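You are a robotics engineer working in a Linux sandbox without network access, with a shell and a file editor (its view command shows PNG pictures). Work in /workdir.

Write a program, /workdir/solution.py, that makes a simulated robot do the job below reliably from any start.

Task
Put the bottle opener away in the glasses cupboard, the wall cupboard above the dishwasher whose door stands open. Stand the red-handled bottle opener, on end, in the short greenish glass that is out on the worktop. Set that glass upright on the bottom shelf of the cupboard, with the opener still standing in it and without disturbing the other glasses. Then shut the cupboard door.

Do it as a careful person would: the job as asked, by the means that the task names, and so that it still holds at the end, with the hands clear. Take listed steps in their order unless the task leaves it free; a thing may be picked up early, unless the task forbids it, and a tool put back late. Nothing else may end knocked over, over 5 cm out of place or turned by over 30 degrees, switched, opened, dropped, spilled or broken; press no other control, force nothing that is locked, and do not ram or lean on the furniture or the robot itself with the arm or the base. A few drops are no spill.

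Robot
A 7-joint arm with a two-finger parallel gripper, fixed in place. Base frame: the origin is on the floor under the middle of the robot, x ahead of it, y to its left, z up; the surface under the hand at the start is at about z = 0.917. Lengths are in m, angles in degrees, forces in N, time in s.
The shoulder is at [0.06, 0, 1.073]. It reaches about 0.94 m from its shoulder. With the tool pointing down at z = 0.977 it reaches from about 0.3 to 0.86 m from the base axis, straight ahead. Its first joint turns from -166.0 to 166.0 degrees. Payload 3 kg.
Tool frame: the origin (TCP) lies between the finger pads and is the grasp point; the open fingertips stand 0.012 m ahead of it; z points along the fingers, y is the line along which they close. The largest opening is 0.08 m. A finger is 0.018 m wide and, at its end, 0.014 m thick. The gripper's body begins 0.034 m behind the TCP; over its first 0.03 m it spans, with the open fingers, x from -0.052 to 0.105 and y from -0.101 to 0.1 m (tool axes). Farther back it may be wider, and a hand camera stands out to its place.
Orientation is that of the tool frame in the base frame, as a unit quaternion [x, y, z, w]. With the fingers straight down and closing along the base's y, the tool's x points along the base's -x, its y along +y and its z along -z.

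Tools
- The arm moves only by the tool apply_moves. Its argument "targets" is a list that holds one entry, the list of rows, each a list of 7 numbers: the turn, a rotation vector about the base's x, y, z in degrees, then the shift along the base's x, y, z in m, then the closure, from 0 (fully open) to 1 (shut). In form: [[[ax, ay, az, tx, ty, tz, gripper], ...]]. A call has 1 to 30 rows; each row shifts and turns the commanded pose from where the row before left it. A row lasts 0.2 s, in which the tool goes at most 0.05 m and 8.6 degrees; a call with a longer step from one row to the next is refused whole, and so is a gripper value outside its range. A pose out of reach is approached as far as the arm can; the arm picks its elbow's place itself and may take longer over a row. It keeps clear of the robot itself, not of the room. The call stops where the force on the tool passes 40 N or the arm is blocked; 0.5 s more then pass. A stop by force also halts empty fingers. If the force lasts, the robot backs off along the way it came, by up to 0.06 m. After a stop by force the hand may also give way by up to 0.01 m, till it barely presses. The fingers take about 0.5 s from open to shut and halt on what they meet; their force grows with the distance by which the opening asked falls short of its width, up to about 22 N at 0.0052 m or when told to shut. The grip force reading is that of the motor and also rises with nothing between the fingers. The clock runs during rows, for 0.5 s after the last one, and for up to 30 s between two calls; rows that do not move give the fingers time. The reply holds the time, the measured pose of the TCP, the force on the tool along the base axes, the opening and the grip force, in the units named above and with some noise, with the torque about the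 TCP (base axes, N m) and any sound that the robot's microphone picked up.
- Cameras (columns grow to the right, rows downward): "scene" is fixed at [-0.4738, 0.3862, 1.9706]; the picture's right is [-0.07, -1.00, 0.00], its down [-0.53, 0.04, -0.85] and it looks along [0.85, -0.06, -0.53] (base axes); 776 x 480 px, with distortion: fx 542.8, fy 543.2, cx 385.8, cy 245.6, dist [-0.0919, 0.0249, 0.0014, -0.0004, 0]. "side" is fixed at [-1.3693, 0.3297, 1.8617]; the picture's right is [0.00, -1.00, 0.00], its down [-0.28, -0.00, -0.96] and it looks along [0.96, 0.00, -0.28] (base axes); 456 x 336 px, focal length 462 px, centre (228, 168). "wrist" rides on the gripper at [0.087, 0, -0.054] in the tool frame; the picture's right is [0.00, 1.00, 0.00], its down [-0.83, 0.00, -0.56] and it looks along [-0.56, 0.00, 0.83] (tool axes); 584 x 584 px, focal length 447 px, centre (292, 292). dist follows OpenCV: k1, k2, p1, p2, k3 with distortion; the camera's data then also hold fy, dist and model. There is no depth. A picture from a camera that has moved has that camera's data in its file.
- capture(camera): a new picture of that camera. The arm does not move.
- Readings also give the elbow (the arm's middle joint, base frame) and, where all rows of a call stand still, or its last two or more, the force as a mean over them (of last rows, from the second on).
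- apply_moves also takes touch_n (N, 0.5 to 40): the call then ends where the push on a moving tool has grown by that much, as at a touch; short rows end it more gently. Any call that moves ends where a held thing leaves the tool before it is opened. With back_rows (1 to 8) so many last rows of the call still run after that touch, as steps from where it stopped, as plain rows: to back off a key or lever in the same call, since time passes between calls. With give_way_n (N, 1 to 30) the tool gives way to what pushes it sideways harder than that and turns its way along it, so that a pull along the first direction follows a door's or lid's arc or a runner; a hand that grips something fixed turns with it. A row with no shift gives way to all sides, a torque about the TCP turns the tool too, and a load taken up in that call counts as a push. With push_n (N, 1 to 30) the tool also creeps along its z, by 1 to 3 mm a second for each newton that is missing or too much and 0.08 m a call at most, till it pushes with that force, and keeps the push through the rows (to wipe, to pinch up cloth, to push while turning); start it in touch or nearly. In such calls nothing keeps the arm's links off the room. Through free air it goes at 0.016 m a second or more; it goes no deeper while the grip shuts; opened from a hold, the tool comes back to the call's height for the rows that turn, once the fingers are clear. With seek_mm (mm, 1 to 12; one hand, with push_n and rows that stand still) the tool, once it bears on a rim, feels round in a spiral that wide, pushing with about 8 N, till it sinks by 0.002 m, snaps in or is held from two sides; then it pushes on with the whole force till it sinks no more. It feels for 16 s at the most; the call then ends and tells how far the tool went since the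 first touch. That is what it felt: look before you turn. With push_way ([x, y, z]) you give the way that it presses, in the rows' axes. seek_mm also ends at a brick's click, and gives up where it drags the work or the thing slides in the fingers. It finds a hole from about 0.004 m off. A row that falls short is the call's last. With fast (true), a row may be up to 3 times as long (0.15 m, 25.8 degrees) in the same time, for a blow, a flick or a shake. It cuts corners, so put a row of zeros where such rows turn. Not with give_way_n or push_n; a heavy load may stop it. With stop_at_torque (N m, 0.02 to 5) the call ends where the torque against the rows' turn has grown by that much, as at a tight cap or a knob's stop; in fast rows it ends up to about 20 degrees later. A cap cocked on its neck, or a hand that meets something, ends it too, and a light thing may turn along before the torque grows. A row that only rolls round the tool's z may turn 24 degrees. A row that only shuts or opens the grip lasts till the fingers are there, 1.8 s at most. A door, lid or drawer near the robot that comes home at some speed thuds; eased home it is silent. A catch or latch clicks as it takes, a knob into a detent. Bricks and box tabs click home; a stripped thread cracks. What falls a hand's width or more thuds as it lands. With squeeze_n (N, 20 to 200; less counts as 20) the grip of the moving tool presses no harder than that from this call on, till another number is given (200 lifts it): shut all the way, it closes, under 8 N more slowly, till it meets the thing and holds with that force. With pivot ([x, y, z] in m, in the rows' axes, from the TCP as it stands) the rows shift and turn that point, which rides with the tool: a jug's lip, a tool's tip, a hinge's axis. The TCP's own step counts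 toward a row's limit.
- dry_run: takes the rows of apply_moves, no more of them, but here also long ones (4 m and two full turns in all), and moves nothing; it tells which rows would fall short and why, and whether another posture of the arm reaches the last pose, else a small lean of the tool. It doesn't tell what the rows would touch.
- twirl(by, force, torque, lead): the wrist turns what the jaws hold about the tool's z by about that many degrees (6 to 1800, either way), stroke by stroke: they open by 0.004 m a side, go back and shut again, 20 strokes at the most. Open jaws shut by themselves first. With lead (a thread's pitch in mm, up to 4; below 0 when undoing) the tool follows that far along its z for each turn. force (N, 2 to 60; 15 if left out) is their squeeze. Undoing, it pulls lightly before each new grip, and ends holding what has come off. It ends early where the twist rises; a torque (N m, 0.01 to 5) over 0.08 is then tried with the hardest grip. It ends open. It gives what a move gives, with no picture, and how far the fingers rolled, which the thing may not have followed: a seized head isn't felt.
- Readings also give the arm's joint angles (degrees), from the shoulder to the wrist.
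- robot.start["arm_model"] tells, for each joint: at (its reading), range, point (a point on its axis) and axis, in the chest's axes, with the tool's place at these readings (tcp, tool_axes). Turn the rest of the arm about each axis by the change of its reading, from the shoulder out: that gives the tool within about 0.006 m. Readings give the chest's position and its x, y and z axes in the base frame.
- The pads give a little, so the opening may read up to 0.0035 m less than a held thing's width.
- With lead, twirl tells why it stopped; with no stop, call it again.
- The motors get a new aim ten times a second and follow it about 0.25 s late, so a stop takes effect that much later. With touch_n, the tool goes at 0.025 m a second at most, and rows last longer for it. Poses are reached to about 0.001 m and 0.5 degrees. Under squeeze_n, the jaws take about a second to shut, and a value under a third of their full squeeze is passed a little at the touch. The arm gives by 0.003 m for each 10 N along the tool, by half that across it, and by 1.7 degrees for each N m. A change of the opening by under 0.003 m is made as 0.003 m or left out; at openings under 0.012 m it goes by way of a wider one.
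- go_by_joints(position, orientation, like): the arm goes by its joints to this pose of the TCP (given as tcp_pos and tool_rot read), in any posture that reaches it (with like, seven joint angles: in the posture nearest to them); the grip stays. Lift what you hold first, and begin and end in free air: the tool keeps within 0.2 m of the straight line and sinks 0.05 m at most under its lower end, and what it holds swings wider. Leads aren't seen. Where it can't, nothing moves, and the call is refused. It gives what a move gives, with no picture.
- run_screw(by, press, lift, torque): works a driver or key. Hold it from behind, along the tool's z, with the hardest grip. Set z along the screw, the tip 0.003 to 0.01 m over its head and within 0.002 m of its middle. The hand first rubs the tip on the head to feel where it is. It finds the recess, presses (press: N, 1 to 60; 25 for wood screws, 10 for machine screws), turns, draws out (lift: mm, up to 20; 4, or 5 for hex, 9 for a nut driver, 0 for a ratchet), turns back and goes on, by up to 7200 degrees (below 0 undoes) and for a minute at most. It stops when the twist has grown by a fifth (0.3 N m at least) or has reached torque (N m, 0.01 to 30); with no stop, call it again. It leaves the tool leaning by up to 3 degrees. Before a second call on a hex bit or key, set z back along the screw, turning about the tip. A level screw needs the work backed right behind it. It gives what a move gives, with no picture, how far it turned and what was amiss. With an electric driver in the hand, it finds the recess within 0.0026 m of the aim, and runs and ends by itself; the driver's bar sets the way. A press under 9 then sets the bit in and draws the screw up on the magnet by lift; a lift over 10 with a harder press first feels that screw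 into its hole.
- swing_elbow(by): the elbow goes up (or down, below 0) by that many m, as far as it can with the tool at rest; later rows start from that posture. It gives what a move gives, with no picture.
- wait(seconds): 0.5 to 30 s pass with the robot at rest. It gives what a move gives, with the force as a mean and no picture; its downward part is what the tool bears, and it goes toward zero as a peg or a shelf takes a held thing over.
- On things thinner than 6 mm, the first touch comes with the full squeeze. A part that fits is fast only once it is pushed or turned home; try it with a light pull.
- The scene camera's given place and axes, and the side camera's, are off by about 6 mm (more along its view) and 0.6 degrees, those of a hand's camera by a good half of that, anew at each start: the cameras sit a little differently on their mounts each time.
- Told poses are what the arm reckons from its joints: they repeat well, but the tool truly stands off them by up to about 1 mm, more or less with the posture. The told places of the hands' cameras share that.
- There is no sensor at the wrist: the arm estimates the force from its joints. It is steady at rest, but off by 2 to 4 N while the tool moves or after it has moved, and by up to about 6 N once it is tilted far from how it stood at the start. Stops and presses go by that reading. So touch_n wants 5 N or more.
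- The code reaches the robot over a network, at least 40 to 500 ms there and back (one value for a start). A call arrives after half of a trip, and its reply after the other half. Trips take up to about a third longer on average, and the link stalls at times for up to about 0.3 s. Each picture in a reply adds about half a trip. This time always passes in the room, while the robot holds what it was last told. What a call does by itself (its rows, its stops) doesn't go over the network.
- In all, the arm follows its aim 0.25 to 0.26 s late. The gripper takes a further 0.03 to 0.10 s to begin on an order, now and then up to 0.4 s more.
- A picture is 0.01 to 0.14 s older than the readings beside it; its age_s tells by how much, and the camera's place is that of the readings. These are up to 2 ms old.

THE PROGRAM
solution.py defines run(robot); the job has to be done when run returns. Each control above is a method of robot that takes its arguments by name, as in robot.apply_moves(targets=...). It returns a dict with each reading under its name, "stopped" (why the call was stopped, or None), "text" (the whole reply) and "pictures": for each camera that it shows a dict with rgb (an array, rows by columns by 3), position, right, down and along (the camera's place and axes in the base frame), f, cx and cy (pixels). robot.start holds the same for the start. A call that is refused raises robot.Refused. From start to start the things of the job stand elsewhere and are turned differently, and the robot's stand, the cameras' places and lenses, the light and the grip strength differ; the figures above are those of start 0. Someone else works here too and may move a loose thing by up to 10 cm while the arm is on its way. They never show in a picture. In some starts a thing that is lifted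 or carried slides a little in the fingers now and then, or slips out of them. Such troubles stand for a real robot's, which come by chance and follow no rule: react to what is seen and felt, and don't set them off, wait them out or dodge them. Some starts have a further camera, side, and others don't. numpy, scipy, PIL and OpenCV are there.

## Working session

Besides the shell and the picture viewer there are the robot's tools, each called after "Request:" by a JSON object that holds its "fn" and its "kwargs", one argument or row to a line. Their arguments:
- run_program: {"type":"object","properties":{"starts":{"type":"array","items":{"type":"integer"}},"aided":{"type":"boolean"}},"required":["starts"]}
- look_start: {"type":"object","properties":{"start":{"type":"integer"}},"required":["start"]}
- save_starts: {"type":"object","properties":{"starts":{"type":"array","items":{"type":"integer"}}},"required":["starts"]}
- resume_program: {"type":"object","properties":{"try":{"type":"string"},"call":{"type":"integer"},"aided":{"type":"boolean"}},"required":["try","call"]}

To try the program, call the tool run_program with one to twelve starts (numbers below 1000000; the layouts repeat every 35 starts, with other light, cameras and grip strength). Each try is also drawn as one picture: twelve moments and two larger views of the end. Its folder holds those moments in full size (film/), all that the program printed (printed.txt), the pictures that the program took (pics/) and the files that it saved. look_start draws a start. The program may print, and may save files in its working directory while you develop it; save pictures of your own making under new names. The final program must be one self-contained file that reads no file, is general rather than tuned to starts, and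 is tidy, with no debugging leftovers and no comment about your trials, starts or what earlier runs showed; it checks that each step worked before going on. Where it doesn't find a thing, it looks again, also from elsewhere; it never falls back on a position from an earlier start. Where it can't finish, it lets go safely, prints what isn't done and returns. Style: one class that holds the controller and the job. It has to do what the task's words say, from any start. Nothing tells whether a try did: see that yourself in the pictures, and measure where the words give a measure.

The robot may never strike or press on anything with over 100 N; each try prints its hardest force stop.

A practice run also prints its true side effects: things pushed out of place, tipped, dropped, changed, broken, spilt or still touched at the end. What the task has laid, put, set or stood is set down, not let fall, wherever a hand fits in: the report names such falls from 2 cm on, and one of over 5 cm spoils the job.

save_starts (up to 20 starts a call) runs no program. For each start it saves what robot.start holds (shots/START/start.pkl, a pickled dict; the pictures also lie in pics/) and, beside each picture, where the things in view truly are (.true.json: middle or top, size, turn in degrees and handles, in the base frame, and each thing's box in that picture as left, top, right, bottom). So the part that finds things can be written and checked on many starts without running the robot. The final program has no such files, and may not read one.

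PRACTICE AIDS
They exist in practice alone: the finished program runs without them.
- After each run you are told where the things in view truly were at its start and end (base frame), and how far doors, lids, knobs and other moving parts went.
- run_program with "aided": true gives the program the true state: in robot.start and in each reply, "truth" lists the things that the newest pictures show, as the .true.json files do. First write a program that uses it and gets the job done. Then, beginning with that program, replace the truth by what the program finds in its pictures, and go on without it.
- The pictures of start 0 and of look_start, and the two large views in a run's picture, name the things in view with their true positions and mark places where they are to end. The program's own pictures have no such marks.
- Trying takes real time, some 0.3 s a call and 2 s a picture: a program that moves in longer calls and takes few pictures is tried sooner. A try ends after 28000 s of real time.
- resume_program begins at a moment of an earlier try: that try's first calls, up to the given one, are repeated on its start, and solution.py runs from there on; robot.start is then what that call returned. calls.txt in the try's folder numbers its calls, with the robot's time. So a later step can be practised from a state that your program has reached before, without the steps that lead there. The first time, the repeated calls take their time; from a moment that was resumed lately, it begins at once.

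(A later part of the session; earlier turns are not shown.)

```bash
cd /workdir; cat src/45_find.py src/50_job.py
```

```text
    def calibrate_camera(self):
        """Correct the hand camera's told place by where it sees the open fingers."""
        picture = self.robot.start["pictures"]["wrist"]
        for _ in range(3):
            seen = seen_from(self.camera, picture)
            off, score = search(lambda *v: edge_score(seen, PAD_EDGES, shifted(np.eye(4), place(*v))),
                                (0.015,) * 3, 25)
            if score > 2.4:
                self.camera = shifted(self.camera, -off)
                return
            self.set_fingers(0, 0, 0)
            picture = self.picture()
        raise Setback("the hand camera does not show the fingers")

    def find_kitchen_roughly(self):
        """Fit the furniture to the pictures of all cameras, to a few centimetres."""
        pictures, shots = self.robot.start["pictures"], []
        for _ in range(4):
            frames = link_frames(np.eye(4), self.posture)
            middles, radii = place_balls(frames, LINK_BALLS[:-1] + (LINK_BALLS[-1] + self.hand,))
            shots += [(picture, (middles[0], radii + 0.005)) for picture in pictures.values()]
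            (*stand, door), score = fit_kitchen(shots)
            if score > 0.18:
                self.base, self.door = flat_pose(*stand), door
                return
            self.glide(self.tool @ flat_pose(0, 0, 35))
            pictures = {name: self.robot.capture(camera=name)["pictures"][name] for name in pictures}
        raise Setback("the cupboard is not to be seen")

    def survey(self):
        """Fit the kitchen to a few millimetres, and find the door and the glasses on the shelf."""
        pictures = []
        for distance in (0.38, 0.3, 0.45):
            pictures += [self.look_at((0.03, -0.46, 1.38), distance, (28, 22, 34), (0, 10, 20, 30)),
                         self.look_at(place(*LOOKOUTS[0], WORKTOP), distance + 0.04, (75, 60))]

            def errors(x, y, yaw):
                return flat_pose(x, y - 0.45, yaw) @ flat_pose(0, 0.45, 0)

            error, score = search(
                lambda *v: sum(edge_score(p, KITCHEN_EDGES, errors(*v)) for p in pictures),
                (0.06, 0.06, 6), 27)
            mend = np.linalg.inv(errors(*error))
            sides = sum(edge_score(p, KITCHEN_EDGES[1:3], errors(*error)[None])[0] for p in pictures)
            if score > 2 and sides > 0.3:
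                break
        else:
            raise Setback("the cupboard's edges are not to be seen")
        self.base, self.margin = mend @ self.base, 0.03
        self.find_door()
        picture = self.look_at((0.1, -0.38, 1.45), 0.3, (30, 24, 36), (0, 10, 20, 30))
        rims = find_rims(picture, place(0.15, -0.3, SHELF + TUMBLER_HEIGHT), 0.27, TUMBLER_RADIUS, 0.3)
        self.tumblers = [rim for score, rim in rims if score > 0.27 and 0.045 < rim[0] < 0.26]

    def find_door(self):
        """Measure the door's angle by a slanting look at its free edge."""
        angles = np.arange(-3, 108, 0.25)
        azimuths = np.array((120, 135, 150) if self.door > 40 else (-40, -30, -20)) - self.door
        for distance in (0.33, 0.42, 0.26):
            corner = apply(door_pose(self.door), (0, -0.5, 1.42))
            picture = self.look_at(corner, distance, (0, 15, -15), azimuths)
            scores = edge_score(picture, DOOR_EDGES, door_pose(angles))
            if scores.max() > 0.55:
                self.door = angles[scores.argmax()]
                return
        raise Setback("the cupboard door is not to be seen")

    def see_glass(self, picture, near, span):
        """Tell whether the glass stands within a span of a spot; note it, and the opener in it."""
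        for score, rim in find_rims(picture, near + GLASS_HEIGHT * UP, span, GLASS_RADIUS - 0.001, 0.6):
            needed = 0.22 if span < 0.03 else 0.33
            if score > needed and rim[0] > -0.29 and distance_to(rim - 0.03 * UP, FURNITURE_SOLIDS) > 0.02:
                self.glass = rim - GLASS_HEIGHT * UP
                match, lean = (0, None) if self.grip else find_standing_opener(picture, self.glass)
                self.lean = lean if match > 0.7 else None
                return True
        return False

    def find_glass(self):
        for picture, spot in self.look_round(self.glass):
            if self.see_glass(picture, spot, 0.3):
                return
            self.glass = None
        raise Setback("the green glass is not to be seen standing on the worktop")

    def find_opener(self):
        near = self.opener[0] if self.opener else self.glass
        for picture, _ in self.look_round(near):
            match, *opener = find_lying_opener(picture)
            if match > 0.75:
                self.opener = opener
                return
        raise Setback("the bottle opener is not to be seen lying on the worktop")

    def check_grip(self):
        """See how the opener sits between the fingers."""
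        match, *grip = find_held_opener(seen_from(self.camera, self.picture()), *self.grip)
        if match < 0.6 or not 0.008 < self.state["width"] < 0.03:
            raise Setback("the opener is not held as it should be")

    def home_in(self, plan, find, what):
        """Go to a thing and look again, till it is where it was planned for; returns the poses."""
        for _ in range(4):
            number = self.go(*plan(), what)
            find()
            poses = [leg[0][number] for leg in plan()[0]]
            if alike(self.tool, poses[0], 0.02, 10):
                return poses
        raise Setback(f"{what} does not stay in its place")

    # ---- The opener

    def pick_opener(self):
        """Take the opener near its butt; where there is no room for that, move it first."""
        along, flip, slant, roll = grid((0, 0.025, 0.05), (0, 180), (20, 12, 4, -3, -18), (0, -12, 12))
        awkward = (along > 0) | (flip > 0) | (slant < -3)

        def plan():
            middle, way = self.opener
            grasps = aim(middle + along[:, None] * way + 0.005 * UP, azimuth_of(-way) + flip,
                         90 + slant, roll)
            return ([(shifted(grasps, 0.065 * UP), self.room(), finger_balls(0.08)),
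                     (grasps, self.room("opener"), [])],
                    (20 - slant) / 4 + np.abs(roll) / 4 + 30 * awkward)

        self.find_opener()
        hover, grasp = self.home_in(plan, self.find_opener, "the opener")
        self.set_fingers(0.36)
        self.glide(shifted(grasp, 0.05 * UP))
        self.creep(shifted(grasp, 0.008 * UP))
        if self.glide(grasp, 0.002, touch=6):
            self.glide(shifted(self.tool, 0.002 * UP))
        if not 0.008 < self.set_fingers(0.5, 0.6, 0.7, 0.8, 1, 1, 1) < 0.03:
            raise Setback("the fingers missed the opener")
        middle, way = self.opener
        to_tool = np.linalg.inv(self.tool)
        self.grip = apply(to_tool, middle) * (1, 0, 1), unit(to_tool[:3, :3] @ way * (1, 0, 1))
        self.opener = None
        self.glide(shifted(grasp, 0.085 * UP), 0.008)

    def lay_opener(self):
        """Lay the opener down on a free part of the worktop."""
        middle, way = self.grip
        x, y, azimuth = grid((-0.14, -0.04), (-0.45, -0.35, -0.25, -0.15), range(0, 360, 30))
        downs = aim(place(x, y, OPENER_AXIS), azimuth, 90 - np.degrees(np.arctan(way[2] / way[0])))
        downs = shifted(downs, -downs[:, :3, :3] @ middle)
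        room = distance_to(place(x, y, WORKTOP + 0.05), self.room("opener")[len(FURNITURE):])
        number = self.go([(shifted(downs, 0.06 * UP), self.room(), self.hand), (downs, self.room(), [])],
                         np.maximum(0.2 - room, 0) * 100, "a free part of the worktop")
        self.glide(shifted(downs[number], 0.03 * UP))
        self.set_down(downs[number], 0.02)
        self.opener = apply(self.tool, middle), self.tool[:3, :3] @ way
        self.set_fingers(0.7, 0.6, 0.5, 0.36)
        self.glide(shifted(self.tool, 0.03 * UP))
        self.release()
        self.draw_back(0, 0.04)

    def stand_opener(self):
        """Lower the opener head first into the glass, leaning away from the hand, and let go."""
        carry = azimuth_of(self.plan_carry()[1][0, :3, 2])
        azimuth, lean = grid(range(-100, 101, 10), (13, 20))
        back = -heading(azimuth)

        def plan():
            middle, way = self.grip
            tips = self.glass + GLASS_FLOOR * UP + back * lean[:, None] * 0.0005
            downs = aim(tips, azimuth, np.degrees(np.arctan2(way[2], -way[0])) + lean)
            downs = shifted(downs, -downs[:, :3, :3] @ (middle + OPENER_TIP * way))
            overs = shifted(downs, (GLASS_HEIGHT + 0.015) * UP)
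            return ([(shifted(overs, 0.115 * back), self.room(), self.hand),
                     (overs, self.room("glass"), self.hand), (downs, self.room(), []),
                     (shifted(downs, 0.07 * back + 0.04 * UP), self.room(), [])],
                    np.abs(wrap(azimuth - carry)) / 25 + (lean - 13) / 3)

        def look():
            self.check_grip()
            self.find_glass()

        _, over, down, away = self.home_in(plan, look, "the glass")
        self.glide(over)
        self.glide(shifted(down, 0.07 * UP))
        if not self.set_down(down, 0.012):
            self.glide(over)
            raise Setback("the opener did not come to rest in the glass")
        self.release()
        self.glide(away, 0.01)

    # ---- The glass

    def plan_carry(self):
        """The posture before the glass, and the tool's poses from its grasp to its rest on the shelf."""
        x, y, azimuth, pitch = grid((0.092, 0.082, 0.068, 0.055, 0.045, 0.037),
                                    np.arange(-0.47, -0.385, 0.01), (-10, 0, 10, 20, 30), (10, 14, 20, 26))
        room, fingers = self.room("inside", "glass", "opener"), finger_balls(0.066)
        spots = side_grasp(place(x, y, SHELF), azimuth, pitch)
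        overs = shifted(spots, LIFT * UP)
        postures, which = self.postures_for(overs, count=9000)
        downs, reached = self.solve(postures, spots[which])
        cost = self.strain(downs, self.clearance(downs, room, finger_balls(0.08)))
        cost += self.strain(postures, self.clearance(postures, room, []))
        cost += ((0.092 - x) / 0.002 + np.abs(y + 0.45) / 0.005 + np.maximum(pitch - 14, 6 * (14 - pitch)) / 6)[which]
        taken = distance_to(place(x, y, SHELF + 0.07), room) < GLASS_RADIUS + 0.015
        cost[~reached | taken[which] & (x[which] > 0.06)] = np.inf

        fronts = shifted(overs, -heading(azimuth) * ((x + 0.12) / np.cos(np.radians(azimuth)))[:, None])
        lows = aim(place(-0.125, self.rng.uniform(-0.55, -0.35, len(x)), 1.06), azimuth, pitch)
        lifts = aim(self.glass + (GRIP_HEIGHT + 0.035) * UP, azimuth, pitch)
        poses = [pose for a, b, count in ((overs, fronts, 4), (fronts, lows, 5), (lows, lifts, 4))
                 for pose in np.linspace(a, b, count + 1)[1:]] + [shifted(lifts, -0.035 * UP)]
        stations = [(pose, lambda q: self.clearance(q, room, fingers)) for pose in poses]
        paths, which, cost = self.trace(postures, which, cost, stations, "tilt", 40)

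        grasps = link_frames(self.base, paths[:, -1])[:, -1]
        azimuths = azimuth_of(grasps[:, :3, 2])
        hovers, reached = self.carry_on(paths[:, -1], shifted(grasps, 0.03 * UP - 0.09 * heading(azimuths)))
        cost += self.strain(hovers, self.clearance(hovers, room, finger_balls(0.08))) + 20 * ~plain(hovers)
        cost += (self.travel(hovers, paths[:, -1]) / 30) ** 2 + np.where(reached, 0, np.inf)
        if self.lean is not None:
            cost += (np.maximum(np.abs(wrap(azimuths - self.lean)) - 60, 0) / 15) ** 2
        best = cost.argmin()
        if not np.isfinite(cost[best]):
            raise Setback("the arm cannot reach the glass")
        poses = link_frames(self.base, paths[best, ::-1])[:, -1]
        return hovers[best], np.array([*poses, spots[which[best]]])

    def shelve_glass(self):
        """Take the glass from the side, carry it upright to the shelf and set it down."""
        for _ in range(4):
            hover, poses = self.plan_carry()
            planned = self.glass
            self.reach(hover[None])
            self.find_glass()
            if self.lean is None:
                raise Setback("the opener is not in the glass")
            if (np.linalg.norm(self.glass - planned) < 0.02 and self.travel(self.posture, hover) < 20
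                    and self.has_room(self.steps_through(poses, 0.04)).all()):
                break
        else:
            raise Setback("the glass does not stay in its place")
        self.take_glass(azimuth_of(poses[0, :3, 2]), np.degrees(np.arcsin(-poses[0, 2, 2])))
        foot = apply(np.linalg.inv(self.tool), self.glass)
        self.carry = np.array([self.tool, shifted(self.tool, 0.035 * UP), *poses[2:]])
        self.glass = None
        self.sweep(self.carry[1:2], 0.007)
        self.sweep(self.carry[2:-5], 0.025)
        self.check_glass(foot)
        self.sweep(self.carry[-5:-1], 0.015)
        if not self.set_down(self.carry[-1], 0.008):
            raise Setback("the glass did not come to rest on the shelf")
        self.glass = place(*apply(self.tool, foot)[:2], SHELF)
        self.release()
        self.draw_back(0.06, 0.004)
        self.draw_back(0.08, 0.02)

    def take_glass(self, azimuth, pitch):
        grasp = side_grasp(self.glass, azimuth, pitch)
        self.glide(shifted(grasp, -0.06 * heading(azimuth)), 0.01)
        for _ in range(3):
            self.glide(grasp, 0.006)
            if not self.see_glass(self.picture(), self.glass, 0.02):
                raise Setback("the glass is not between the fingers")
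            grasp = side_grasp(self.glass, azimuth, pitch)
            if alike(self.tool, grasp, 0.0035, 3):
                break
        if not 0.06 < self.set_fingers(0.08, 0.16, 0.24, 0.32, 0.5, 1, 1) < 0.075:
            raise Setback("the fingers missed the glass")

    def check_glass(self, foot):
        """Make sure that the glass has not slid far in the fingers and still holds the opener."""
        picture, foot = self.picture(), apply(self.tool, foot)
        feet = [foot - sag * UP for sag in np.arange(0, 0.025, 0.002)]
        score, rim = max((find_rims(picture, f + GLASS_HEIGHT * UP, 0.008, GLASS_RADIUS - 0.001, 0.4)[0]
                          for f in feet), key=lambda found: found[0])
        seen = rim - GLASS_HEIGHT * UP
        if score < 0.15 or foot[2] - seen[2] > LIFT / 2:
            raise Setback("the glass has slid in the fingers")
        if find_standing_opener(picture, seen)[0] < 0.55:
            raise Setback("the opener is no longer in the glass")

    def return_glass(self):
        """Take the glass back the way it came and set it down on the worktop."""
        nearest = np.linalg.norm((self.carry - self.tool)[:-1, :3, 3], axis=1).argmin()
        self.sweep(self.carry[max(nearest, 1):0:-1], 0.025)
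        self.set_down(self.carry[0], 0.008)
        self.glass = place(*self.tool[:2, 3], WORKTOP)
        self.release()
        self.draw_back(0.09, 0.01)

    def check_shelf(self):
        """Make sure that the glass stands on the shelf with the opener in it."""
        picture = self.picture()
        for dips in ((30, 22), (38, 30), None):
            if self.see_glass(picture, self.glass, 0.05) and self.lean is not None:
                return
            if dips:
                picture = self.look_at(self.glass + GLASS_HEIGHT * UP, 0.26, dips, range(-20, 31, 10))
        raise Setback("the glass is not to be seen on the shelf with the opener in it")

    def push_glass_in(self):
        """Slide the glass farther in with the fingertips, which reach farther than the grip."""
        depth, height, pitch = grid((0.092, 0.084, 0.077), (0.024, 0.03, 0.036), (8, 14, 20, 26))
        ends = aim(place(depth - 0.045, self.glass[1], SHELF + height), 0, pitch)
        starts = shifted(ends, place(self.glass[0] - depth - 0.02, 0, 0))
        room = self.room("inside", "glass")
        self.set_fingers(1)
        number = self.go([(shifted(starts, (-0.05, 0, 0.02)), self.room(), self.hand),
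                          (starts, room, self.hand), (ends, room, self.hand)],
                         (0.092 - depth) / 0.003 + height / 0.004, "the glass on the shelf")
        self.glide(starts[number])
        self.glide(ends[number], 0.003, touch=10)
        self.glass = place(depth[number], *self.glass[1:])
        self.draw_back(0.11, 0.03)

    # ---- The door

    def push_door(self):
        """Push the door to with the shut fingertips near its handle, easing it home."""
        self.set_fingers(1)
        radius, height = grid((0.36, 0.42, 0.47), (1.368, 1.39))
        rest = self.room("door")

        def station(angle, off=0.016):
            door = boxes(DOOR_PARTS, door_pose(angle))
            points = apply(door_pose(angle), place(DOOR_FACE - off, -radius, height))
            return shifted(np.eye(4), points), lambda q: np.minimum(
                self.clearance(q, rest, self.hand) + 0.003, self.clearance(q, door, []))

        postures, which = self.postures_for(station(self.door, 0.056)[0], "place")
        cost = self.strain(postures, self.clearance(postures, self.room(), self.hand))
        cost += (0.47 - radius[which]) / 0.02 + self.travel(postures, self.posture) / 60 + 20 * ~plain(postures)
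        angles = np.linspace(max(self.door, 1), 0, int(max(self.door, 1) / 5) + 2)
        paths, _, cost = self.trace(postures, which, cost, [station(a) for a in angles], "place", 22)
        path = paths[cost.argmin()]
        self.reach(path[:1])
        poses, self.door, self.clicked = link_frames(self.base, path[1:])[:, -1], 0, False
        wide = max((angles > 10).sum(), 1)
        try:
            self.sweep(poses[:wide], 0.008)
            self.sweep(poses[wide:], 0.004, touch=12)
            for force in (12, 22, 30):
                if not self.clicked:
                    self.glide(shifted(poses[-1], (0.026, 0, 0)), 0.003, touch=force)
        finally:
            x, y = self.tool[:2, 3]
            self.door = max(np.degrees(np.arctan2(DOOR_FACE - 0.02 - x, -y)), 0)
            self.glide(shifted(self.tool, -0.06 * heading(-self.door)))

    def shut_door(self):
        for _ in range(3):
            if self.door > 2:
                self.push_door()
            self.find_door()
            if self.door <= 2:
                return
        raise Setback("the door does not stay shut")

    # ---- The whole job

    def go_on(self):
        """Do what is left to do."""
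        if self.door is None:
            self.calibrate_camera()
            self.find_kitchen_roughly()
        if self.tumblers is None:
            self.survey()
        if self.glass is None or self.glass[2] < SHELF:
            self.find_glass()
            while self.lean is None:
                self.undone = [STAND, SHELVE, SHUT]
                if not self.grip:
                    self.pick_opener()
                self.stand_opener()
                self.find_glass()
                if self.lean is None:
                    raise Setback("the opener does not stand in the glass")
            self.undone = [SHELVE, SHUT]
            self.shelve_glass()
        if SHELVE in self.undone:
            self.check_shelf()
            if self.glass[0] < 0.074:
                self.push_glass_in()
                self.check_shelf()
            self.undone = [SHUT]
        self.shut_door()
        self.undone = []

    def let_go(self):
        """Put down whatever is held, and take the open hand away from it."""
        if self.grip and self.state["width"] > 0.008:
            self.lay_opener()
        elif self.carry is not None and self.state["width"] > 0.05:
            self.return_glass()
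        elif self.closure:
            self.release()

    def work(self):
        for _ in range(8):
            try:
                self.go_on()
                print("Done: the glass stands in the shut cupboard with the opener in it.")
                return
            except Setback as trouble:
                print(f"Setback: {trouble}.")
            try:
                self.let_go()
            except Setback as trouble:
                print(f"Setback: {trouble}.")
        print("Not done:", "; ".join(self.undone) + ".")


def run(robot):
    Job(robot).work()
```

```bash
cd /workdir; cat src/30_fine.py; cat src/90_dev.py; cat build.sh; cat calls.py; cat pr.sh; ls runs | tail -30
```

```text
def shades(picture):
    """How light and how wood-coloured each pixel is, in steps of a clear contrast."""
    rgb = smooth(picture, 0.8)
    red, green = rgb[..., 0], rgb[..., 1]
    return {"light": np.log(rgb.mean(-1) + 12) / 0.5, "wood": (red - green) / (red + green + 40) / 0.08}


def edge_score(picture, edges, poses):
    """How well the picture shows the edges, for each of the poses that they might have."""
    images, total = shades(picture), 0.0
    for a, b, side, shade in edges:
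        line = np.linspace(a, b, 20)
        points = np.vstack([line, line[10] + 0.002 * np.array(side)])
        pixels = project(picture, points @ np.swapaxes(poses[:, :3, :3], 1, 2) + poses[:, None, :3, 3])
        normal = unit(pixels[:, 11] - pixels[:, 10])[:, ::-1] * (1, -1)
        normal *= np.sign(((pixels[:, -1] - pixels[:, 10]) * normal).sum(1, keepdims=True))
        for width in (1.2, 2.5, 5):
            more, less = (sample(images[shade], pixels[:, :-1] + way * normal[:, None], np.nan)
                          for way in (width, -width))
            total += np.nan_to_num(np.tanh(more - less)).mean(1) / 3
    return total


def search(score, spans, count):
    """Where within the spans about zero a score of many places at once is greatest."""
    best, spans = np.zeros(len(spans)), np.array(spans, float)
    for _ in range(3):
        tries = best + grid(*np.linspace(-spans, spans, count).T).T
        scores = score(*tries.T)
        best, spans, count = tries[scores.argmax()], spans * 3 / (count - 1), 9
    return best, scores.max()


def find_rims(picture, middle, span, radius, contrast):
    """Level, bright rings within a span of a point, best first, as (score, place)."""
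    size = max(int(picture["f"] * 0.004 / np.linalg.norm(picture["position"] - middle)), 2)
    disc = cv2.getStructuringElement(cv2.MORPH_ELLIPSE, (2 * size + 1,) * 2)
    ridges = np.tanh(cv2.morphologyEx(shades(picture)["light"], cv2.MORPH_TOPHAT, disc) / contrast)
    steps = np.arange(-span - 0.045, span + 0.045, 0.001)
    plane = middle + place(steps[:, None], steps, 0)
    off = np.abs(np.hypot(*np.mgrid[-45:46, -45:46]) / 1000 - radius)
    on, beside = off < 0.001, (off > 0.004) & (off < 0.008)
    scores = cv2.filter2D(sample(ridges, project(picture, plane)), -1,
                          on / on.sum() - beside / beside.sum())[45:-45, 45:-45]
    plane, rims = plane[45:-45, 45:-45], []
    for _ in range(10):
        best = np.unravel_index(scores.argmax(), scores.shape)
        rims.append((scores[best], plane[best]))
        scores[np.linalg.norm(plane - plane[best], axis=-1) < 2 * radius - 0.005] = -1
    return rims


def red_patches(picture):
    """The outlines of the largest red patches."""
    red, green, blue = np.moveaxis(smooth(picture, 1.0), -1, 0)
    excess, near = red - green, np.ones((7, 7))
    mask = (excess > 0.3 * (red + green) + 6) & (green - blue < 0.3 * excess)
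    mask &= excess > cv2.dilate(excess, near) / 2
    mask = cv2.morphologyEx(np.uint8(mask), cv2.MORPH_CLOSE, near)
    outlines = cv2.findContours(mask, cv2.RETR_EXTERNAL, cv2.CHAIN_APPROX_SIMPLE)[0]
    return [outline[:, 0] for outline in sorted(outlines, key=cv2.contourArea, reverse=True)[:4]
            if cv2.contourArea(outline) > 150]


def filled(picture, pixels):
    mask = np.zeros(picture["rgb"].shape[:2], np.uint8)
    return cv2.fillConvexPoly(mask, cv2.convexHull(np.int32(pixels * 16)), 1, shift=4)


def handle_match(picture, patch, middle, way):
    """The overlap of a filled patch with the opener's handle, if that points along the way."""
    across = unit(np.cross(way, (0.3, 0.5, 0.8)))
    circle = heading(np.arange(0, 360, 20.0))[:, :2] @ (across, np.cross(way, across))
    points = np.vstack([middle + along * way + radius * circle for along, radius in HANDLE])
    handle = filled(picture, project(picture, points))
    return cv2.countNonZero(handle & patch) / max(cv2.countNonZero(handle | patch), 1)


def find_lying_opener(picture):
    """The best match for the opener on the worktop, its middle and the way to its head."""
    best = (0.0, None, None)
    for outline in red_patches(picture):
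        rays = pixel_rays(picture, outline) @ camera_pose(picture)[:3, :3].T
        if rays[:, 2].max() > -0.1:
            continue
        points = picture["position"] + rays * (OPENER_AXIS - picture["position"][2]) / rays[:, 2:]
        (x, y), (length, width), angle = cv2.minAreaRect(np.float32(points[:, :2]))
        if not 0.05 < max(length, width) < 0.2:
            continue
        patch = filled(picture, outline)
        for head in angle + 90 * (width > length) + np.array([0, 180]):
            start = (*((x, y) - 0.022 * heading(head)[:2]), head)
            found, match = climb(lambda v: handle_match(picture, patch, place(*v[:2], OPENER_AXIS),
                                                        heading(v[2])), start, (0.004, 0.004, 4), 4)
            if match > best[0]:
                best = (match, place(*found[:2], OPENER_AXIS), heading(found[2]))
    return best


def find_standing_opener(picture, foot):
    """The best match for the opener in a glass with its foot there, and the azimuth of its lean."""
    def match(patch, lean, tilt, off):
        way = -unit(UP + np.tan(np.radians(tilt)) * heading(lean))
        at_rim = foot + GLASS_HEIGHT * UP + min(abs(off), 0.027) * heading(lean)
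        middle = at_rim - way * ((GLASS_HEIGHT - GLASS_FLOOR) / way[2] + OPENER_TIP)
        return handle_match(picture, patch, middle, way) * (abs(tilt) < 42)

    best = (0.0, None)
    for outline in red_patches(picture):
        patch = filled(picture, outline)
        start = max(grid(range(0, 360, 15), (14, 24, 34), [0.023]).T, key=lambda v: match(patch, *v))
        found, score = climb(lambda v: match(patch, *v), start, (8, 5, 0.003), 2)
        if score > best[0]:
            best = (score, found[0])
    return best


def find_held_opener(picture, middle, way):
    """The same as for a lying opener, for one between the fingers, in the tool frame."""
    def pose(x, z, angle):
        return middle + (x, 0, z), Rotation.from_euler("y", angle, degrees=True).apply(way)

    def match(patch, x, z, angle):
        change = np.hypot(x, z) / 0.5 + abs(angle) / 1000
        return handle_match(picture, patch, *pose(x, z, angle)) - change

    best = (0.0, None, None)
    for outline, angle in product(red_patches(picture), (0, 20, 45, 70)):
        patch = filled(picture, outline)
        found, score = climb(lambda v: match(patch, *v), (0, 0, angle), (0.003, 0.003, 6), 3)
        if score > best[0]:
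            best = (score, *pose(*found))
    return best


import sys; sys.path.insert(0, '/workdir')
import devlog
run = devlog.instrument(globals())
cd /workdir; cat src/[1-8]*.py > solution.py; [ -n "$1" ] && cat src/90_$1.py >> solution.py; python3 -m py_compile solution.py
"""calls.py run from to : motion calls with postures and K-frame tool places"""
from vlog import *
np.set_printoptions(precision=3,suppress=True,linewidth=250)
L=pickle.load(open(sys.argv[1]+'/log.pkl','rb'));a0,a1=int(sys.argv[2]),int(sys.argv[3]);th={x['name']:x for x in L[0][3]['truth']};B=devlog.truth_frame(th)
for n,name,a,r in L:
    for x in r.get('truth') or []: th[x['name']]=x
    if not a0<=n<=a1: continue
    if 'tcp_pos' not in r: print(n,name,r.get('refused',r.get('tag')),np.round(a.get('like',0)));continue
    T=B@tool(r);q=np.array(r['joint angles'])
    print(n,name[:5],len(a['targets'][0]) if 'targets' in a else 'dev %.0f'%np.abs(q-a.get('like',q)).max(),'t',r['time'],'q',q.round().astype(int),'tcp',T[:3,3],'z',T[:3,2].round(2),'F',r['force'],'w',r['width'],'door',th['glasses cupboard door']['now'],(r['stopped'] or '')[:60],r.get('heard',''))
sed 's/np\.float[0-9]*(\([^)]*\))/\1/g; s/array(\(\[[^]]*\]\))/\1/g; s/np\.\(True\|False\)_/\1/g; s/; the commanded pose.*got//; s/the force on the tool changed by as much as was asked/touch/; s/tilt None yaw None//' $(ls $1/dev.txt $1/printed.txt 2>/dev/null | head -1) | cut -c1-${2:-190}
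003_start9
004_start9
005_start9
006_start9
007_start26
007_start6
007_start7
008_start7
009_start7
010_start7
011_start7
012_start0
012_start1
012_start26
012_start6
013_start10
013_start11
013_start12
013_start13
013_start14
013_start15
013_start2
013_start3
013_start34
013_start4
013_start5
013_start8
```

```bash
cd /workdir; bash pr.sh runs/013_start3 200 | tail -50; python3 calls.py runs/013_start3 55 110 | cut -c1-220
```

```text
  call 70 apply_moves t 164.0 stopped stopped in row 4: the arm was blocked; the commanded pose is now the measured one dev 0.0 F [-0.3, -3.6, 1.8] w 0.0 []
   truth 70 glasses cupboard door [0.516, 0.385, 1.705]  67.4
Setback: the move was stopped: stopped in row 4: the arm was blocked; the commanded pose is now the measured one.
> 70 let_go t 164.0
   truth 71 glasses cupboard door [0.51, 0.402, 1.705]  70.8
> 71 push_door t 166.9
  call 78 go_by_joints t 183.0 stopped the force on the tool passed its limit at 40 N (the readings are from after the stop); the commanded pose is now the measured one dev 15.8 F [-3.2, -3.5, 2.0] w 
Setback: the move was stopped: the force on the tool passed its limit at 40 N (the readings are from after the stop); the commanded pose is now the measured one.
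> 78 let_go t 183.0
> 79 push_door t 185.5
  call 81 go_by_joints t 192.3 stopped the force on the tool passed its limit at 57 N (the readings are from after the stop); the commanded pose is now the measured one dev 11.0 F [-3.1, -3.4, 6.0] w 
   truth 81 glasses cupboard door [0.508, 0.407, 1.705]  71.8
Setback: the move was stopped: the force on the tool passed its limit at 57 N (the readings are from after the stop); the commanded pose is now the measured one.
> 81 let_go t 192.3
> 82 push_door t 195.2
  call 84 go_by_joints t 202.0 stopped None dev 1.1 F [2.7, -1.7, -20.3] w 0.0 []
   truth 84 glasses cupboard door [0.51, 0.402, 1.705]  70.8
  call 85 go_by_joints t 203.3 stopped the force on the tool passed its limit at 50 N (the readings are from after the stop); the commanded pose is now the measured one dev 20.2 F [-2.6, -3.0, -1.9] w
Setback: the move was stopped: the force on the tool passed its limit at 50 N (the readings are from after the stop); the commanded pose is now the measured one.
> 85 let_go t 203.3
  call 86 apply_moves t 210.6 stopped stopped in row 5: the force on the tool passed its limit at 46 N (the readings are from after the stop); the commanded pose is now the measured one dev 0.0 F [-3.
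Setback: the fingers do not open.
> 86 push_door t 210.6
  call 88 go_by_joints t 217.0 stopped the force on the tool passed its limit at 57 N (the readings are from after the stop); the commanded pose is now the measured one dev 10.3 F [-2.1, -4.0, 1.0] w 
   truth 88 glasses cupboard door [0.51, 0.401, 1.705]  70.7
Setback: the move was stopped: the force on the tool passed its limit at 57 N (the readings are from after the stop); the commanded pose is now the measured one.
> 88 let_go t 217.0
  call 89 apply_moves t 224.4 stopped stopped in row 5: the force on the tool passed its limit at 44 N (the readings are from after the stop); the commanded pose is now the measured one dev 0.0 F [-2.
Setback: the fingers do not open.
> 89 push_door t 224.4
  call 92 go_by_joints t 232.8 stopped the force on the tool passed its limit at 51 N (the readings are from after the stop); the commanded pose is now the measured one dev 12.4 F [-3.6, -3.6, 2.7] w 
Setback: the move was stopped: the force on the tool passed its limit at 51 N (the readings are from after the stop); the commanded pose is now the measured one.
> 92 let_go t 232.8
  call 93 apply_moves t 240.1 stopped stopped in row 6: the force on the tool passed its limit at 44 N (the readings are from after the stop); the commanded pose is now the measured one dev 0.0 F [-2.
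Setback: the fingers do not open.
> 93 push_door t 240.1
   truth 94 glasses cupboard door [0.511, 0.398, 1.705]  70.1
  call 95 go_by_joints t 246.3 stopped the force on the tool passed its limit at 53 N (the readings are from after the stop); the commanded pose is now the measured one dev 17.5 F [-2.0, -3.3, -1.7] w
Setback: the move was stopped: the force on the tool passed its limit at 53 N (the readings are from after the stop); the commanded pose is now the measured one.
> 95 let_go t 246.3
  call 96 apply_moves t 253.4 stopped stopped in row 5: the force on the tool passed its limit at 44 N (the readings are from after the stop); the commanded pose is now the measured one dev 0.0 F [-2.
Setback: the fingers do not open.
> 96 push_door t 253.4
  call 98 go_by_joints t 259.9 stopped the force on the tool passed its limit at 54 N (the readings are from after the stop); the commanded pose is now the measured one dev 25.2 F [-3.6, -4.9, -1.3] w
Setback: the move was stopped: the force on the tool passed its limit at 54 N (the readings are from after the stop); the commanded pose is now the measured one.
> 98 let_go t 259.9
  call 99 apply_moves t 267.2 stopped stopped in row 5: the force on the tool passed its limit at 43 N (the readings are from after the stop); the commanded pose is now the measured one dev 0.0 F [-4.
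Setback: the fingers do not open.
Not done: shut the cupboard door.
real time 444
55 apply 7 t 124.4 q [  -4   48   49   97 -126   63  -61] tcp [-0.039 -0.134  0.966] z [ 0.93 -0.15 -0.34] F [-2.9, -1.4, 4.6] w 0.0678 door 62.0  
56 apply 5 t 126.3 q [  -6   46   52   97 -124   62  -64] tcp [-0.038 -0.134  1.001] z [ 0.93 -0.15 -0.34] F [-1.7, -2.7, 2.6] w 0.0678 door 62.0  
57 apply 16 t 130.5 q [-34  -3  54 125 -87  52 -62] tcp [-0.123 -0.404  1.136] z [ 0.73 -0.6  -0.34] F [0.0, -1.8, 0.4] w 0.0678 door 62.0  
58 apply 16 t 134.6 q [ -27  -14   40  100  -54   50 -109] tcp [-0.127 -0.407  1.442] z [ 0.77 -0.54 -0.34] F [-0.5, -2.4, 1.6] w 0.0678 door 62.0  
59 capture check_glass/shelve_glass 0
60 apply 16 t 140.3 q [ -24   33   49   56  -66   41 -137] tcp [ 0.084 -0.446  1.442] z [ 0.92 -0.18 -0.35] F [-1.1, -1.1, 3.8] w 0.0678 door 62.0  
61 apply 10 t 143.3 q [ -26   31   48   62  -67   37 -133] tcp [ 0.084 -0.447  1.419] z [ 0.92 -0.18 -0.34] F [-2.4, -1.4, 5.0] w 0.0678 door 62.0 stopped in row 10: the force on the tool changed by as much  
62 apply 7 t 146.2 q [ -26   31   48   62  -66   37 -133] tcp [ 0.084 -0.447  1.419] z [ 0.92 -0.18 -0.34] F [-2.6, -1.9, 5.1] w 0.08 door 62.0  
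63 apply 6 t 148.3 q [ -36   17   50   79  -61   31 -128] tcp [ 0.029 -0.437  1.424] z [ 0.92 -0.18 -0.34] F [-1.4, -1.2, 4.6] w 0.08 door 62.0  
64 apply 8 t 150.9 q [ -45   -3   50   95  -39   23 -135] tcp [-0.044 -0.422  1.443] z [ 0.92 -0.18 -0.34] F [-2.1, -2.5, 5.0] w 0.08 door 62.0  
65 capture check_shelf 0
66 apply 1 t 153.1 q [ -45   -3   51   95  -39   23 -135] tcp [-0.044 -0.422  1.443] z [ 0.92 -0.18 -0.34] F [-2.8, -2.2, 5.1] w 0.0 door 62.0  
67 go_by dev 3 t 159.2 q [ -60  -10   68  101  -46   61 -105] tcp [-0.106 -0.471  1.326] z [ 0.51 -0.67 -0.54] F [1.3, -1.7, 0.6] w 0.0 door 62.0  
68 go_by dev 3 t 160.6 q [-62  -8  72 103 -49  69 -98] tcp [-0.119 -0.502  1.286] z [ 0.37 -0.74 -0.57] F [1.3, -2.9, 0.8] w 0.0 door 62.0  
69 go_by dev 2 t 162.4 q [-65   3  92 118 -68  97 -66] tcp [-0.202 -0.468  1.173] z [ 0.16 -0.93 -0.33] F [0.4, -2.6, -0.5] w 0.0 door 62.0  
70 apply 8 t 164.0 q [-56 -12  81 124 -62  90 -61] tcp [-0.23  -0.457  1.169] z [ 0.18 -0.96 -0.2 ] F [-0.3, -3.6, 1.8] w 0.0 door 67.4 stopped in row 4: the arm was blocked; the commanded pose is 
71 apply 7 t 166.9 q [-56 -12  81 124 -62  90 -61] tcp [-0.23  -0.457  1.169] z [ 0.18 -0.96 -0.2 ] F [-0.5, -3.5, 1.8] w 0.0797 door 70.8  
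72 apply 1 t 168.5 q [-56 -12  81 124 -62  90 -61] tcp [-0.23  -0.457  1.169] z [ 0.18 -0.96 -0.2 ] F [-0.5, -3.6, 1.8] w 0.0 door 70.8  
73 go_by dev 2 t 174.4 q [-31  -9  60 130 -72  98 -48] tcp [-0.257 -0.47   1.177] z [ 0.19 -0.98 -0.04] F [-1.4, -4.1, 1.3] w 0.0 door 70.8  
74 go_by dev 2 t 176.2 q [-10  -7  42 137 -80 106 -34] tcp [-0.276 -0.476  1.173] z [ 0.24 -0.96  0.13] F [-2.6, -4.1, 2.0] w 0.0 door 70.8  
75 go_by dev 0 t 178.0 q [ 16 -12  36 137 -78 101 -27] tcp [-0.321 -0.322  1.19 ] z [ 0.58 -0.81  0.07] F [-2.5, -2.9, 3.3] w 0.0 door 70.8  
76 go_by dev 0 t 180.1 q [ 42  -7  28 122 -71  97 -23] tcp [-0.382 -0.142  1.223] z [ 0.81 -0.56 -0.19] F [-1.3, -2.7, 3.4] w 0.0 door 70.8  
77 go_by dev 2 t 181.4 q [ 49  -6  22 119 -72 100 -19] tcp [-0.387 -0.138  1.246] z [ 0.8  -0.57 -0.17] F [-1.8, -3.1, 4.7] w 0.0 door 70.8  
78 go_by dev 16 t 183.0 q [ 58  -5  15 117 -74 104 -11] tcp [-0.388 -0.136  1.264] z [ 0.79 -0.59 -0.15] F [-3.2, -3.5, 2.0] w 0.0 door 70.9 the force on the tool passed its limit at 40 N (the readings 
79 apply 7 t 185.5 q [ 57  -5  15 117 -73 104 -11] tcp [-0.388 -0.136  1.263] z [ 0.79 -0.59 -0.15] F [-2.4, -1.3, 4.2] w 0.08 door 70.9  
80 apply 1 t 187.0 q [ 57  -5  15 117 -73 104 -11] tcp [-0.388 -0.136  1.264] z [ 0.79 -0.59 -0.15] F [-2.4, -1.3, 4.8] w 0.0 door 70.9  
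81 go_by dev 11 t 192.3 q [ 67  -4   7 119 -84 111 -10] tcp [-0.386 -0.141  1.278] z [ 0.79 -0.61  0.07] F [-3.1, -3.4, 6.0] w 0.0 door 71.8 the force on the tool passed its limit at 57 N (the readings 
82 apply 7 t 195.2 q [ 67  -4   7 119 -84 110 -10] tcp [-0.384 -0.141  1.277] z [ 0.79 -0.61  0.06] F [-2.4, -1.6, 1.1] w 0.08 door 71.8  
83 apply 1 t 196.8 q [ 67  -4   7 119 -84 110 -10] tcp [-0.384 -0.141  1.277] z [ 0.79 -0.61  0.06] F [-3.0, -2.2, 1.6] w 0.0 door 71.8  
84 go_by dev 1 t 202.0 q [ 88  -5 -14 119 -95 115  14] tcp [-0.385 -0.136  1.33 ] z [ 0.78 -0.58  0.23] F [2.7, -1.7, -20.3] w 0.0 door 70.8  
85 go_by dev 20 t 203.3 q [ 87  -5 -13 119 -95 115  17] tcp [-0.385 -0.138  1.33 ] z [ 0.78 -0.58  0.23] F [-2.6, -3.0, -1.9] w 0.0 door 70.7 the force on the tool passed its limit at 50 N (the readings 
86 apply 7 t 210.6 q [ 87  -4 -12 118 -94 115  18] tcp [-0.386 -0.136  1.323] z [ 0.78 -0.59  0.22] F [-3.5, -3.3, -4.2] w 0.0141 door 71.4 stopped in row 5: the force on the tool passed its limit at  
87 apply 1 t 211.9 q [ 87  -4 -12 119 -94 116  18] tcp [-0.386 -0.136  1.321] z [ 0.78 -0.59  0.23] F [-3.8, -3.3, 5.1] w 0.0 door 71.5  
88 go_by dev 10 t 217.0 q [ 87  -3 -11 113 -87 118  15] tcp [-0.398 -0.14   1.331] z [ 0.75 -0.66  0.1 ] F [-2.1, -4.0, 1.0] w 0.0 door 70.7 the force on the tool passed its limit at 57 N (the readings 
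89 apply 7 t 224.4 q [ 87  -3 -11 113 -86 118  16] tcp [-0.399 -0.14   1.326] z [ 0.74 -0.66  0.09] F [-2.9, -1.5, -4.7] w 0.0102 door 70.8 stopped in row 5: the force on the tool passed its limit at  
90 apply 1 t 225.7 q [ 87  -3 -11 114 -86 118  16] tcp [-0.399 -0.14   1.323] z [ 0.74 -0.66  0.1 ] F [-3.3, -2.7, 3.8] w 0.0 door 70.8  
91 apply 6 t 231.3 q [ 87  -3 -11 114 -86 118  16] tcp [-0.399 -0.14   1.323] z [ 0.74 -0.66  0.1 ] F [-3.2, -2.6, 3.9] w 0.0 door 70.8  
92 go_by dev 12 t 232.8 q [ 87  -4 -10 114 -85 118  14] tcp [-0.406 -0.14   1.328] z [ 0.76 -0.65  0.07] F [-3.6, -3.6, 2.7] w 0.0 door 71.0 the force on the tool passed its limit at 51 N (the readings 
93 apply 7 t 240.1 q [ 87  -3 -10 114 -83 118  15] tcp [-0.408 -0.14   1.316] z [ 0.75 -0.66  0.05] F [-2.2, -3.2, 4.4] w 0.0291 door 71.2 stopped in row 6: the force on the tool passed its limit at  
94 apply 1 t 241.4 q [ 87  -3 -10 114 -83 118  14] tcp [-0.407 -0.139  1.316] z [ 0.75 -0.66  0.05] F [-2.7, -3.2, 3.5] w 0.0 door 70.1  
95 go_by dev 17 t 246.3 q [ 88  -7 -10 118 -88 117  19] tcp [-0.415 -0.144  1.332] z [ 0.79 -0.61  0.1 ] F [-2.0, -3.3, -1.7] w 0.0 door 70.0 the force on the tool passed its limit at 53 N (the readings 
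96 apply 7 t 253.4 q [ 88  -7 -10 117 -86 117  20] tcp [-0.415 -0.145  1.327] z [ 0.78 -0.62  0.08] F [-2.4, -4.9, -5.4] w 0.0086 door 70.0 stopped in row 5: the force on the tool passed its limit at  
97 apply 1 t 254.6 q [ 88  -7 -10 118 -87 117  20] tcp [-0.416 -0.143  1.324] z [ 0.78 -0.61  0.1 ] F [-2.9, -3.3, 3.6] w 0.0 door 70.2  
98 go_by dev 25 t 259.9 q [ 88  -7  -9 117 -87 119  15] tcp [-0.42  -0.146  1.331] z [ 0.77 -0.63  0.1 ] F [-3.6, -4.9, -1.3] w 0.0 door 70.4 the force on the tool passed its limit at 54 N (the readings 
99 apply 7 t 267.2 q [ 88  -6  -9 117 -85 119  16] tcp [-0.42  -0.146  1.325] z [ 0.77 -0.63  0.09] F [-4.1, -4.0, -1.1] w 0.0125 door 70.8 stopped in row 5: the force on the tool passed its limit at  
```

```bash
cd /workdir; cat devlog.py; ls runs/013_start3 runs/013_start3/film
```

```text
import pickle,time,builtins,numpy as np
def print(*a):
    with open('dev.txt','a') as f: builtins.print(*a,file=f)
def truth_frame(t):
    dr=t['glasses cupboard door']; p=np.array(dr['pivot'][:2]); c=np.array(dr['centre'][:2])
    a=np.degrees(np.arctan2(*(c-p)[::-1]))-np.degrees(np.arctan2(0.611-0.753,0.278-0.533))-(62-dr['now'])
    yaw=np.radians(round(((a+180)%360-180)/5)*5)
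    T=np.eye(4);T[:2,:2]=[[np.cos(yaw),-np.sin(yaw)],[np.sin(yaw),np.cos(yaw)]];T[:2,3]=p
    return np.linalg.inv(T)
class Logged:
    def __init__(s,robot):
        s.r=robot;s.start=robot.start;s.Refused=robot.Refused;s.things={};s.held={};s.log=[];s.n=0;s.note('start',{},robot.start);s.t=time.time()
    def note(s,name,a,r):
        tr=r.get('truth') or []
        if isinstance(tr,dict): tr=tr.get('things',tr)
        for x in tr:
            if x['name']=='green glass' and x['centre'][2]>1.7: continue
            o=s.things.get(x['name'])
            if o and x['name'] in('bottle opener','green glass','glasses cupboard door') and (np.abs(np.subtract(o['centre'],x['centre'])).max()>0.002 or abs((o.get('tilt') or 0)-(x.get('tilt') or 0))>1) and (not .01<r.get('width',0)<.075 or x['name']=='green glass' and (r.get('width',1)<.03 or abs(o['tilt']-x['tilt'])>1)) and name!='capture':
                print('   truth',s.n,x['name'],x['centre'],'tilt',x.get('tilt'),'yaw',x.get('yaw'),x.get('now',''))
            s.things[x['name']]=x
            w=r.get('width')
            if w and r['finger_force']>5 and (x['name']=='bottle opener' and .01<w<.03 or x['name']=='green glass' and .05<w<.072):
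                from scipy.spatial.transform import Rotation
                R=Rotation.from_quat(r['tool_rot']).inv();p=R.apply(np.subtract(x['centre'],r['tcp_pos']));ang=x.get('tilt')
                if x['name']=='bottle opener':
                    v=R.apply(np.subtract(x['centre'],x['handles'][0]));v/=np.linalg.norm(v);p=p-v*.048;ang=np.degrees(np.arctan2(v[2],-v[0]))
                old=s.held.get(x['name'])
                if not old or np.abs(old[0]-p).max()>.002 or abs(old[1]-ang)>2.5:
                    s.held[x['name']]=(p,ang);print('   held',s.n,x['name'],(p*1000).round(1),round(float(ang),1),'w',w)
            elif w: s.held.pop(x['name'],None)
        s.log.append((s.n,name,a,r))
    def __getattr__(s,name):
        def f(**a):
            s.n+=1
            try: r=getattr(s.r,name)(**a)
            except s.Refused as e:
                print('  call',s.n,name,'REFUSED',np.round(a.get('like',0)));s.log.append((s.n,name,a,{'pictures':{},'refused':str(e)}));raise
            if name!='capture' and name!='dry_run':
                like=a.get('like'); dev=np.abs(np.subtract(like,r['joint angles'])).max() if like else 0
                snd=[l for l in r['text'].split('\n') if 'sound' in l or 'hear' in l]
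                if r['stopped'] or dev>12 or snd or np.abs(r['force']).max()>8: print('  call',s.n,name,'t',r['time'],'stopped',r['stopped'],'dev %.1f'%dev,'F',r['force'],'w',r['width'],snd)
            if name=='capture' and 'tag' in s.__dict__: r['tag']=s.tag()
            s.note(name,a,r);return r
        return f
    def save(s):
        print('real time %.0f'%(time.time()-s.t));pickle.dump(s.log,open('log.pkl','wb'))

def instrument(G):
    """run() that logs all calls and prints what the vision finds beside the truth"""
    np.set_printoptions(precision=4,suppress=True,linewidth=200)
    Job=G['Job'];apply=G['apply'];unit=G['unit'];az=G['azimuth_of'];wrap=G['wrap']
    def run(robot):
        import inspect
        robot=Logged(robot);aided='glasses cupboard door' in robot.things
        TB=truth_frame(robot.things) if aided else None
        G['print']=lambda *a:(print(*a),builtins.print(*a))
        job=Job(robot);mm=lambda v:(np.array(v)*1000).round(1)
        def tk(p): return apply(job.base,p)
        def opener():
            t=robot.things['bottle opener'];c=tk(t['centre']);w=unit(c-tk(t['handles'][0]));return c-w*.048,w
        def spy(name,show):
            f=G[name]
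            def g(*a,**k):
                r=f(*a,**k)
                try:
                    if not any(x.function=='check_glass' and name=='find_rims' for x in inspect.stack()[1:4]): print('   ',robot.n,name,show(r,*a))
                except Exception as e: print('   ',robot.n,name,'?',repr(e))
                return r
            G[name]=g
        def rims(r,pic,middle,span,*a):
            s=[round(float(x[0]),2) for x in r[:3 if middle[2]!=1.364+.095 else 8]]
            if abs(middle[2]-1.459)<1e-6: return [(round(float(a),2),*b[:2].round(3).tolist()) for a,b in r[:7]]
            return (s,r[0][1].round(3),mm(r[0][1]-tk(robot.things['green glass']['centre'])-(0,0,.04)) if aided else '')
        def lying(r,*a):
            if not aided or r[1] is None: return r
            o,w=opener();return round(r[0],2),mm(r[1]-o),round(float(wrap(az(r[2])-az(w))),1)
        def held(r,pic,m0,w0):
            if r[1] is None: return r
            ang=lambda w:round(float(np.degrees(np.arctan2(w[2],-w[0]))),1);out=[round(r[0],2),'was',mm(m0),ang(w0),'now',mm(r[1]),ang(r[2])]
            if aided: o,w=opener();I=np.linalg.inv(job.tool);out+=['true',mm(apply(I,o)),ang(I[:3,:3]@w)]
            return out
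        spy('find_rims',rims);spy('find_lying_opener',lying);spy('find_held_opener',held)
        spy('find_standing_opener',lambda r,*a:(round(r[0],2),r[1],round(float(az(-opener()[1]))) if aided else ''))
        spy('search',lambda r,*a:r);spy('fit_kitchen',lambda r,*a:r)
        def trace(name,after=None):
            f=getattr(job,name)
            def g(*a,**k):
                if not after: print('>',robot.n,name,'t',job.state['time'])
                r=f(*a,**k)
                if after: print('<',robot.n,name,after(r,*a))
                return r
            setattr(job,name,g)
        def frame(*a):
            if not aided: return job.base[:2,3],az(job.base[:3,0]),job.door
            E=job.base@np.linalg.inv(TB);return 'err at shelf',mm(apply(E,(.05,-.45,0))-(.05,-.45,0))[:2],'yaw',az(E[:3,0]).round(2),'door',job.door
        for n in 'pick_opener lay_opener stand_opener shelve_glass return_glass check_shelf push_glass_in push_door let_go'.split(): trace(n)
        trace('survey',frame);trace('find_kitchen_roughly',frame)
        trace('find_door',lambda *a:(job.door,robot.things['glasses cupboard door']['now'] if aided else ''))
        trace('set_down',lambda r,p,b:(r,mm(job.tool[:3,3]-p[:3,3])))
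        trace('plan_carry',lambda r:('az',az(r[1][0,:3,2]).round(),'spot',r[1][-1,:3,3].round(3),az(r[1][-1,:3,2]).round(),'pitch',np.degrees(np.arcsin(-r[1][-1,2,2])).round()))
        robot.tag=lambda:'/'.join(f.function for f in inspect.stack()[2:8] if f.function in dir(Job) and f.function not in('picture','work','go_on'))
        try: job.work()
        finally: robot.save()
    return run
runs/013_start3:
calls.txt
dev.txt
film
film.png
log.pkl
pics
printed.txt
solution.py

runs/013_start3/film:
00_0s.png
01_23s.png
02_40s.png
03_58s.png
04_76s.png
05_95s.png
06_107s.png
07_130s.png
08_159s.png
09_192s.png
10_231s.png
11_267s.png
```

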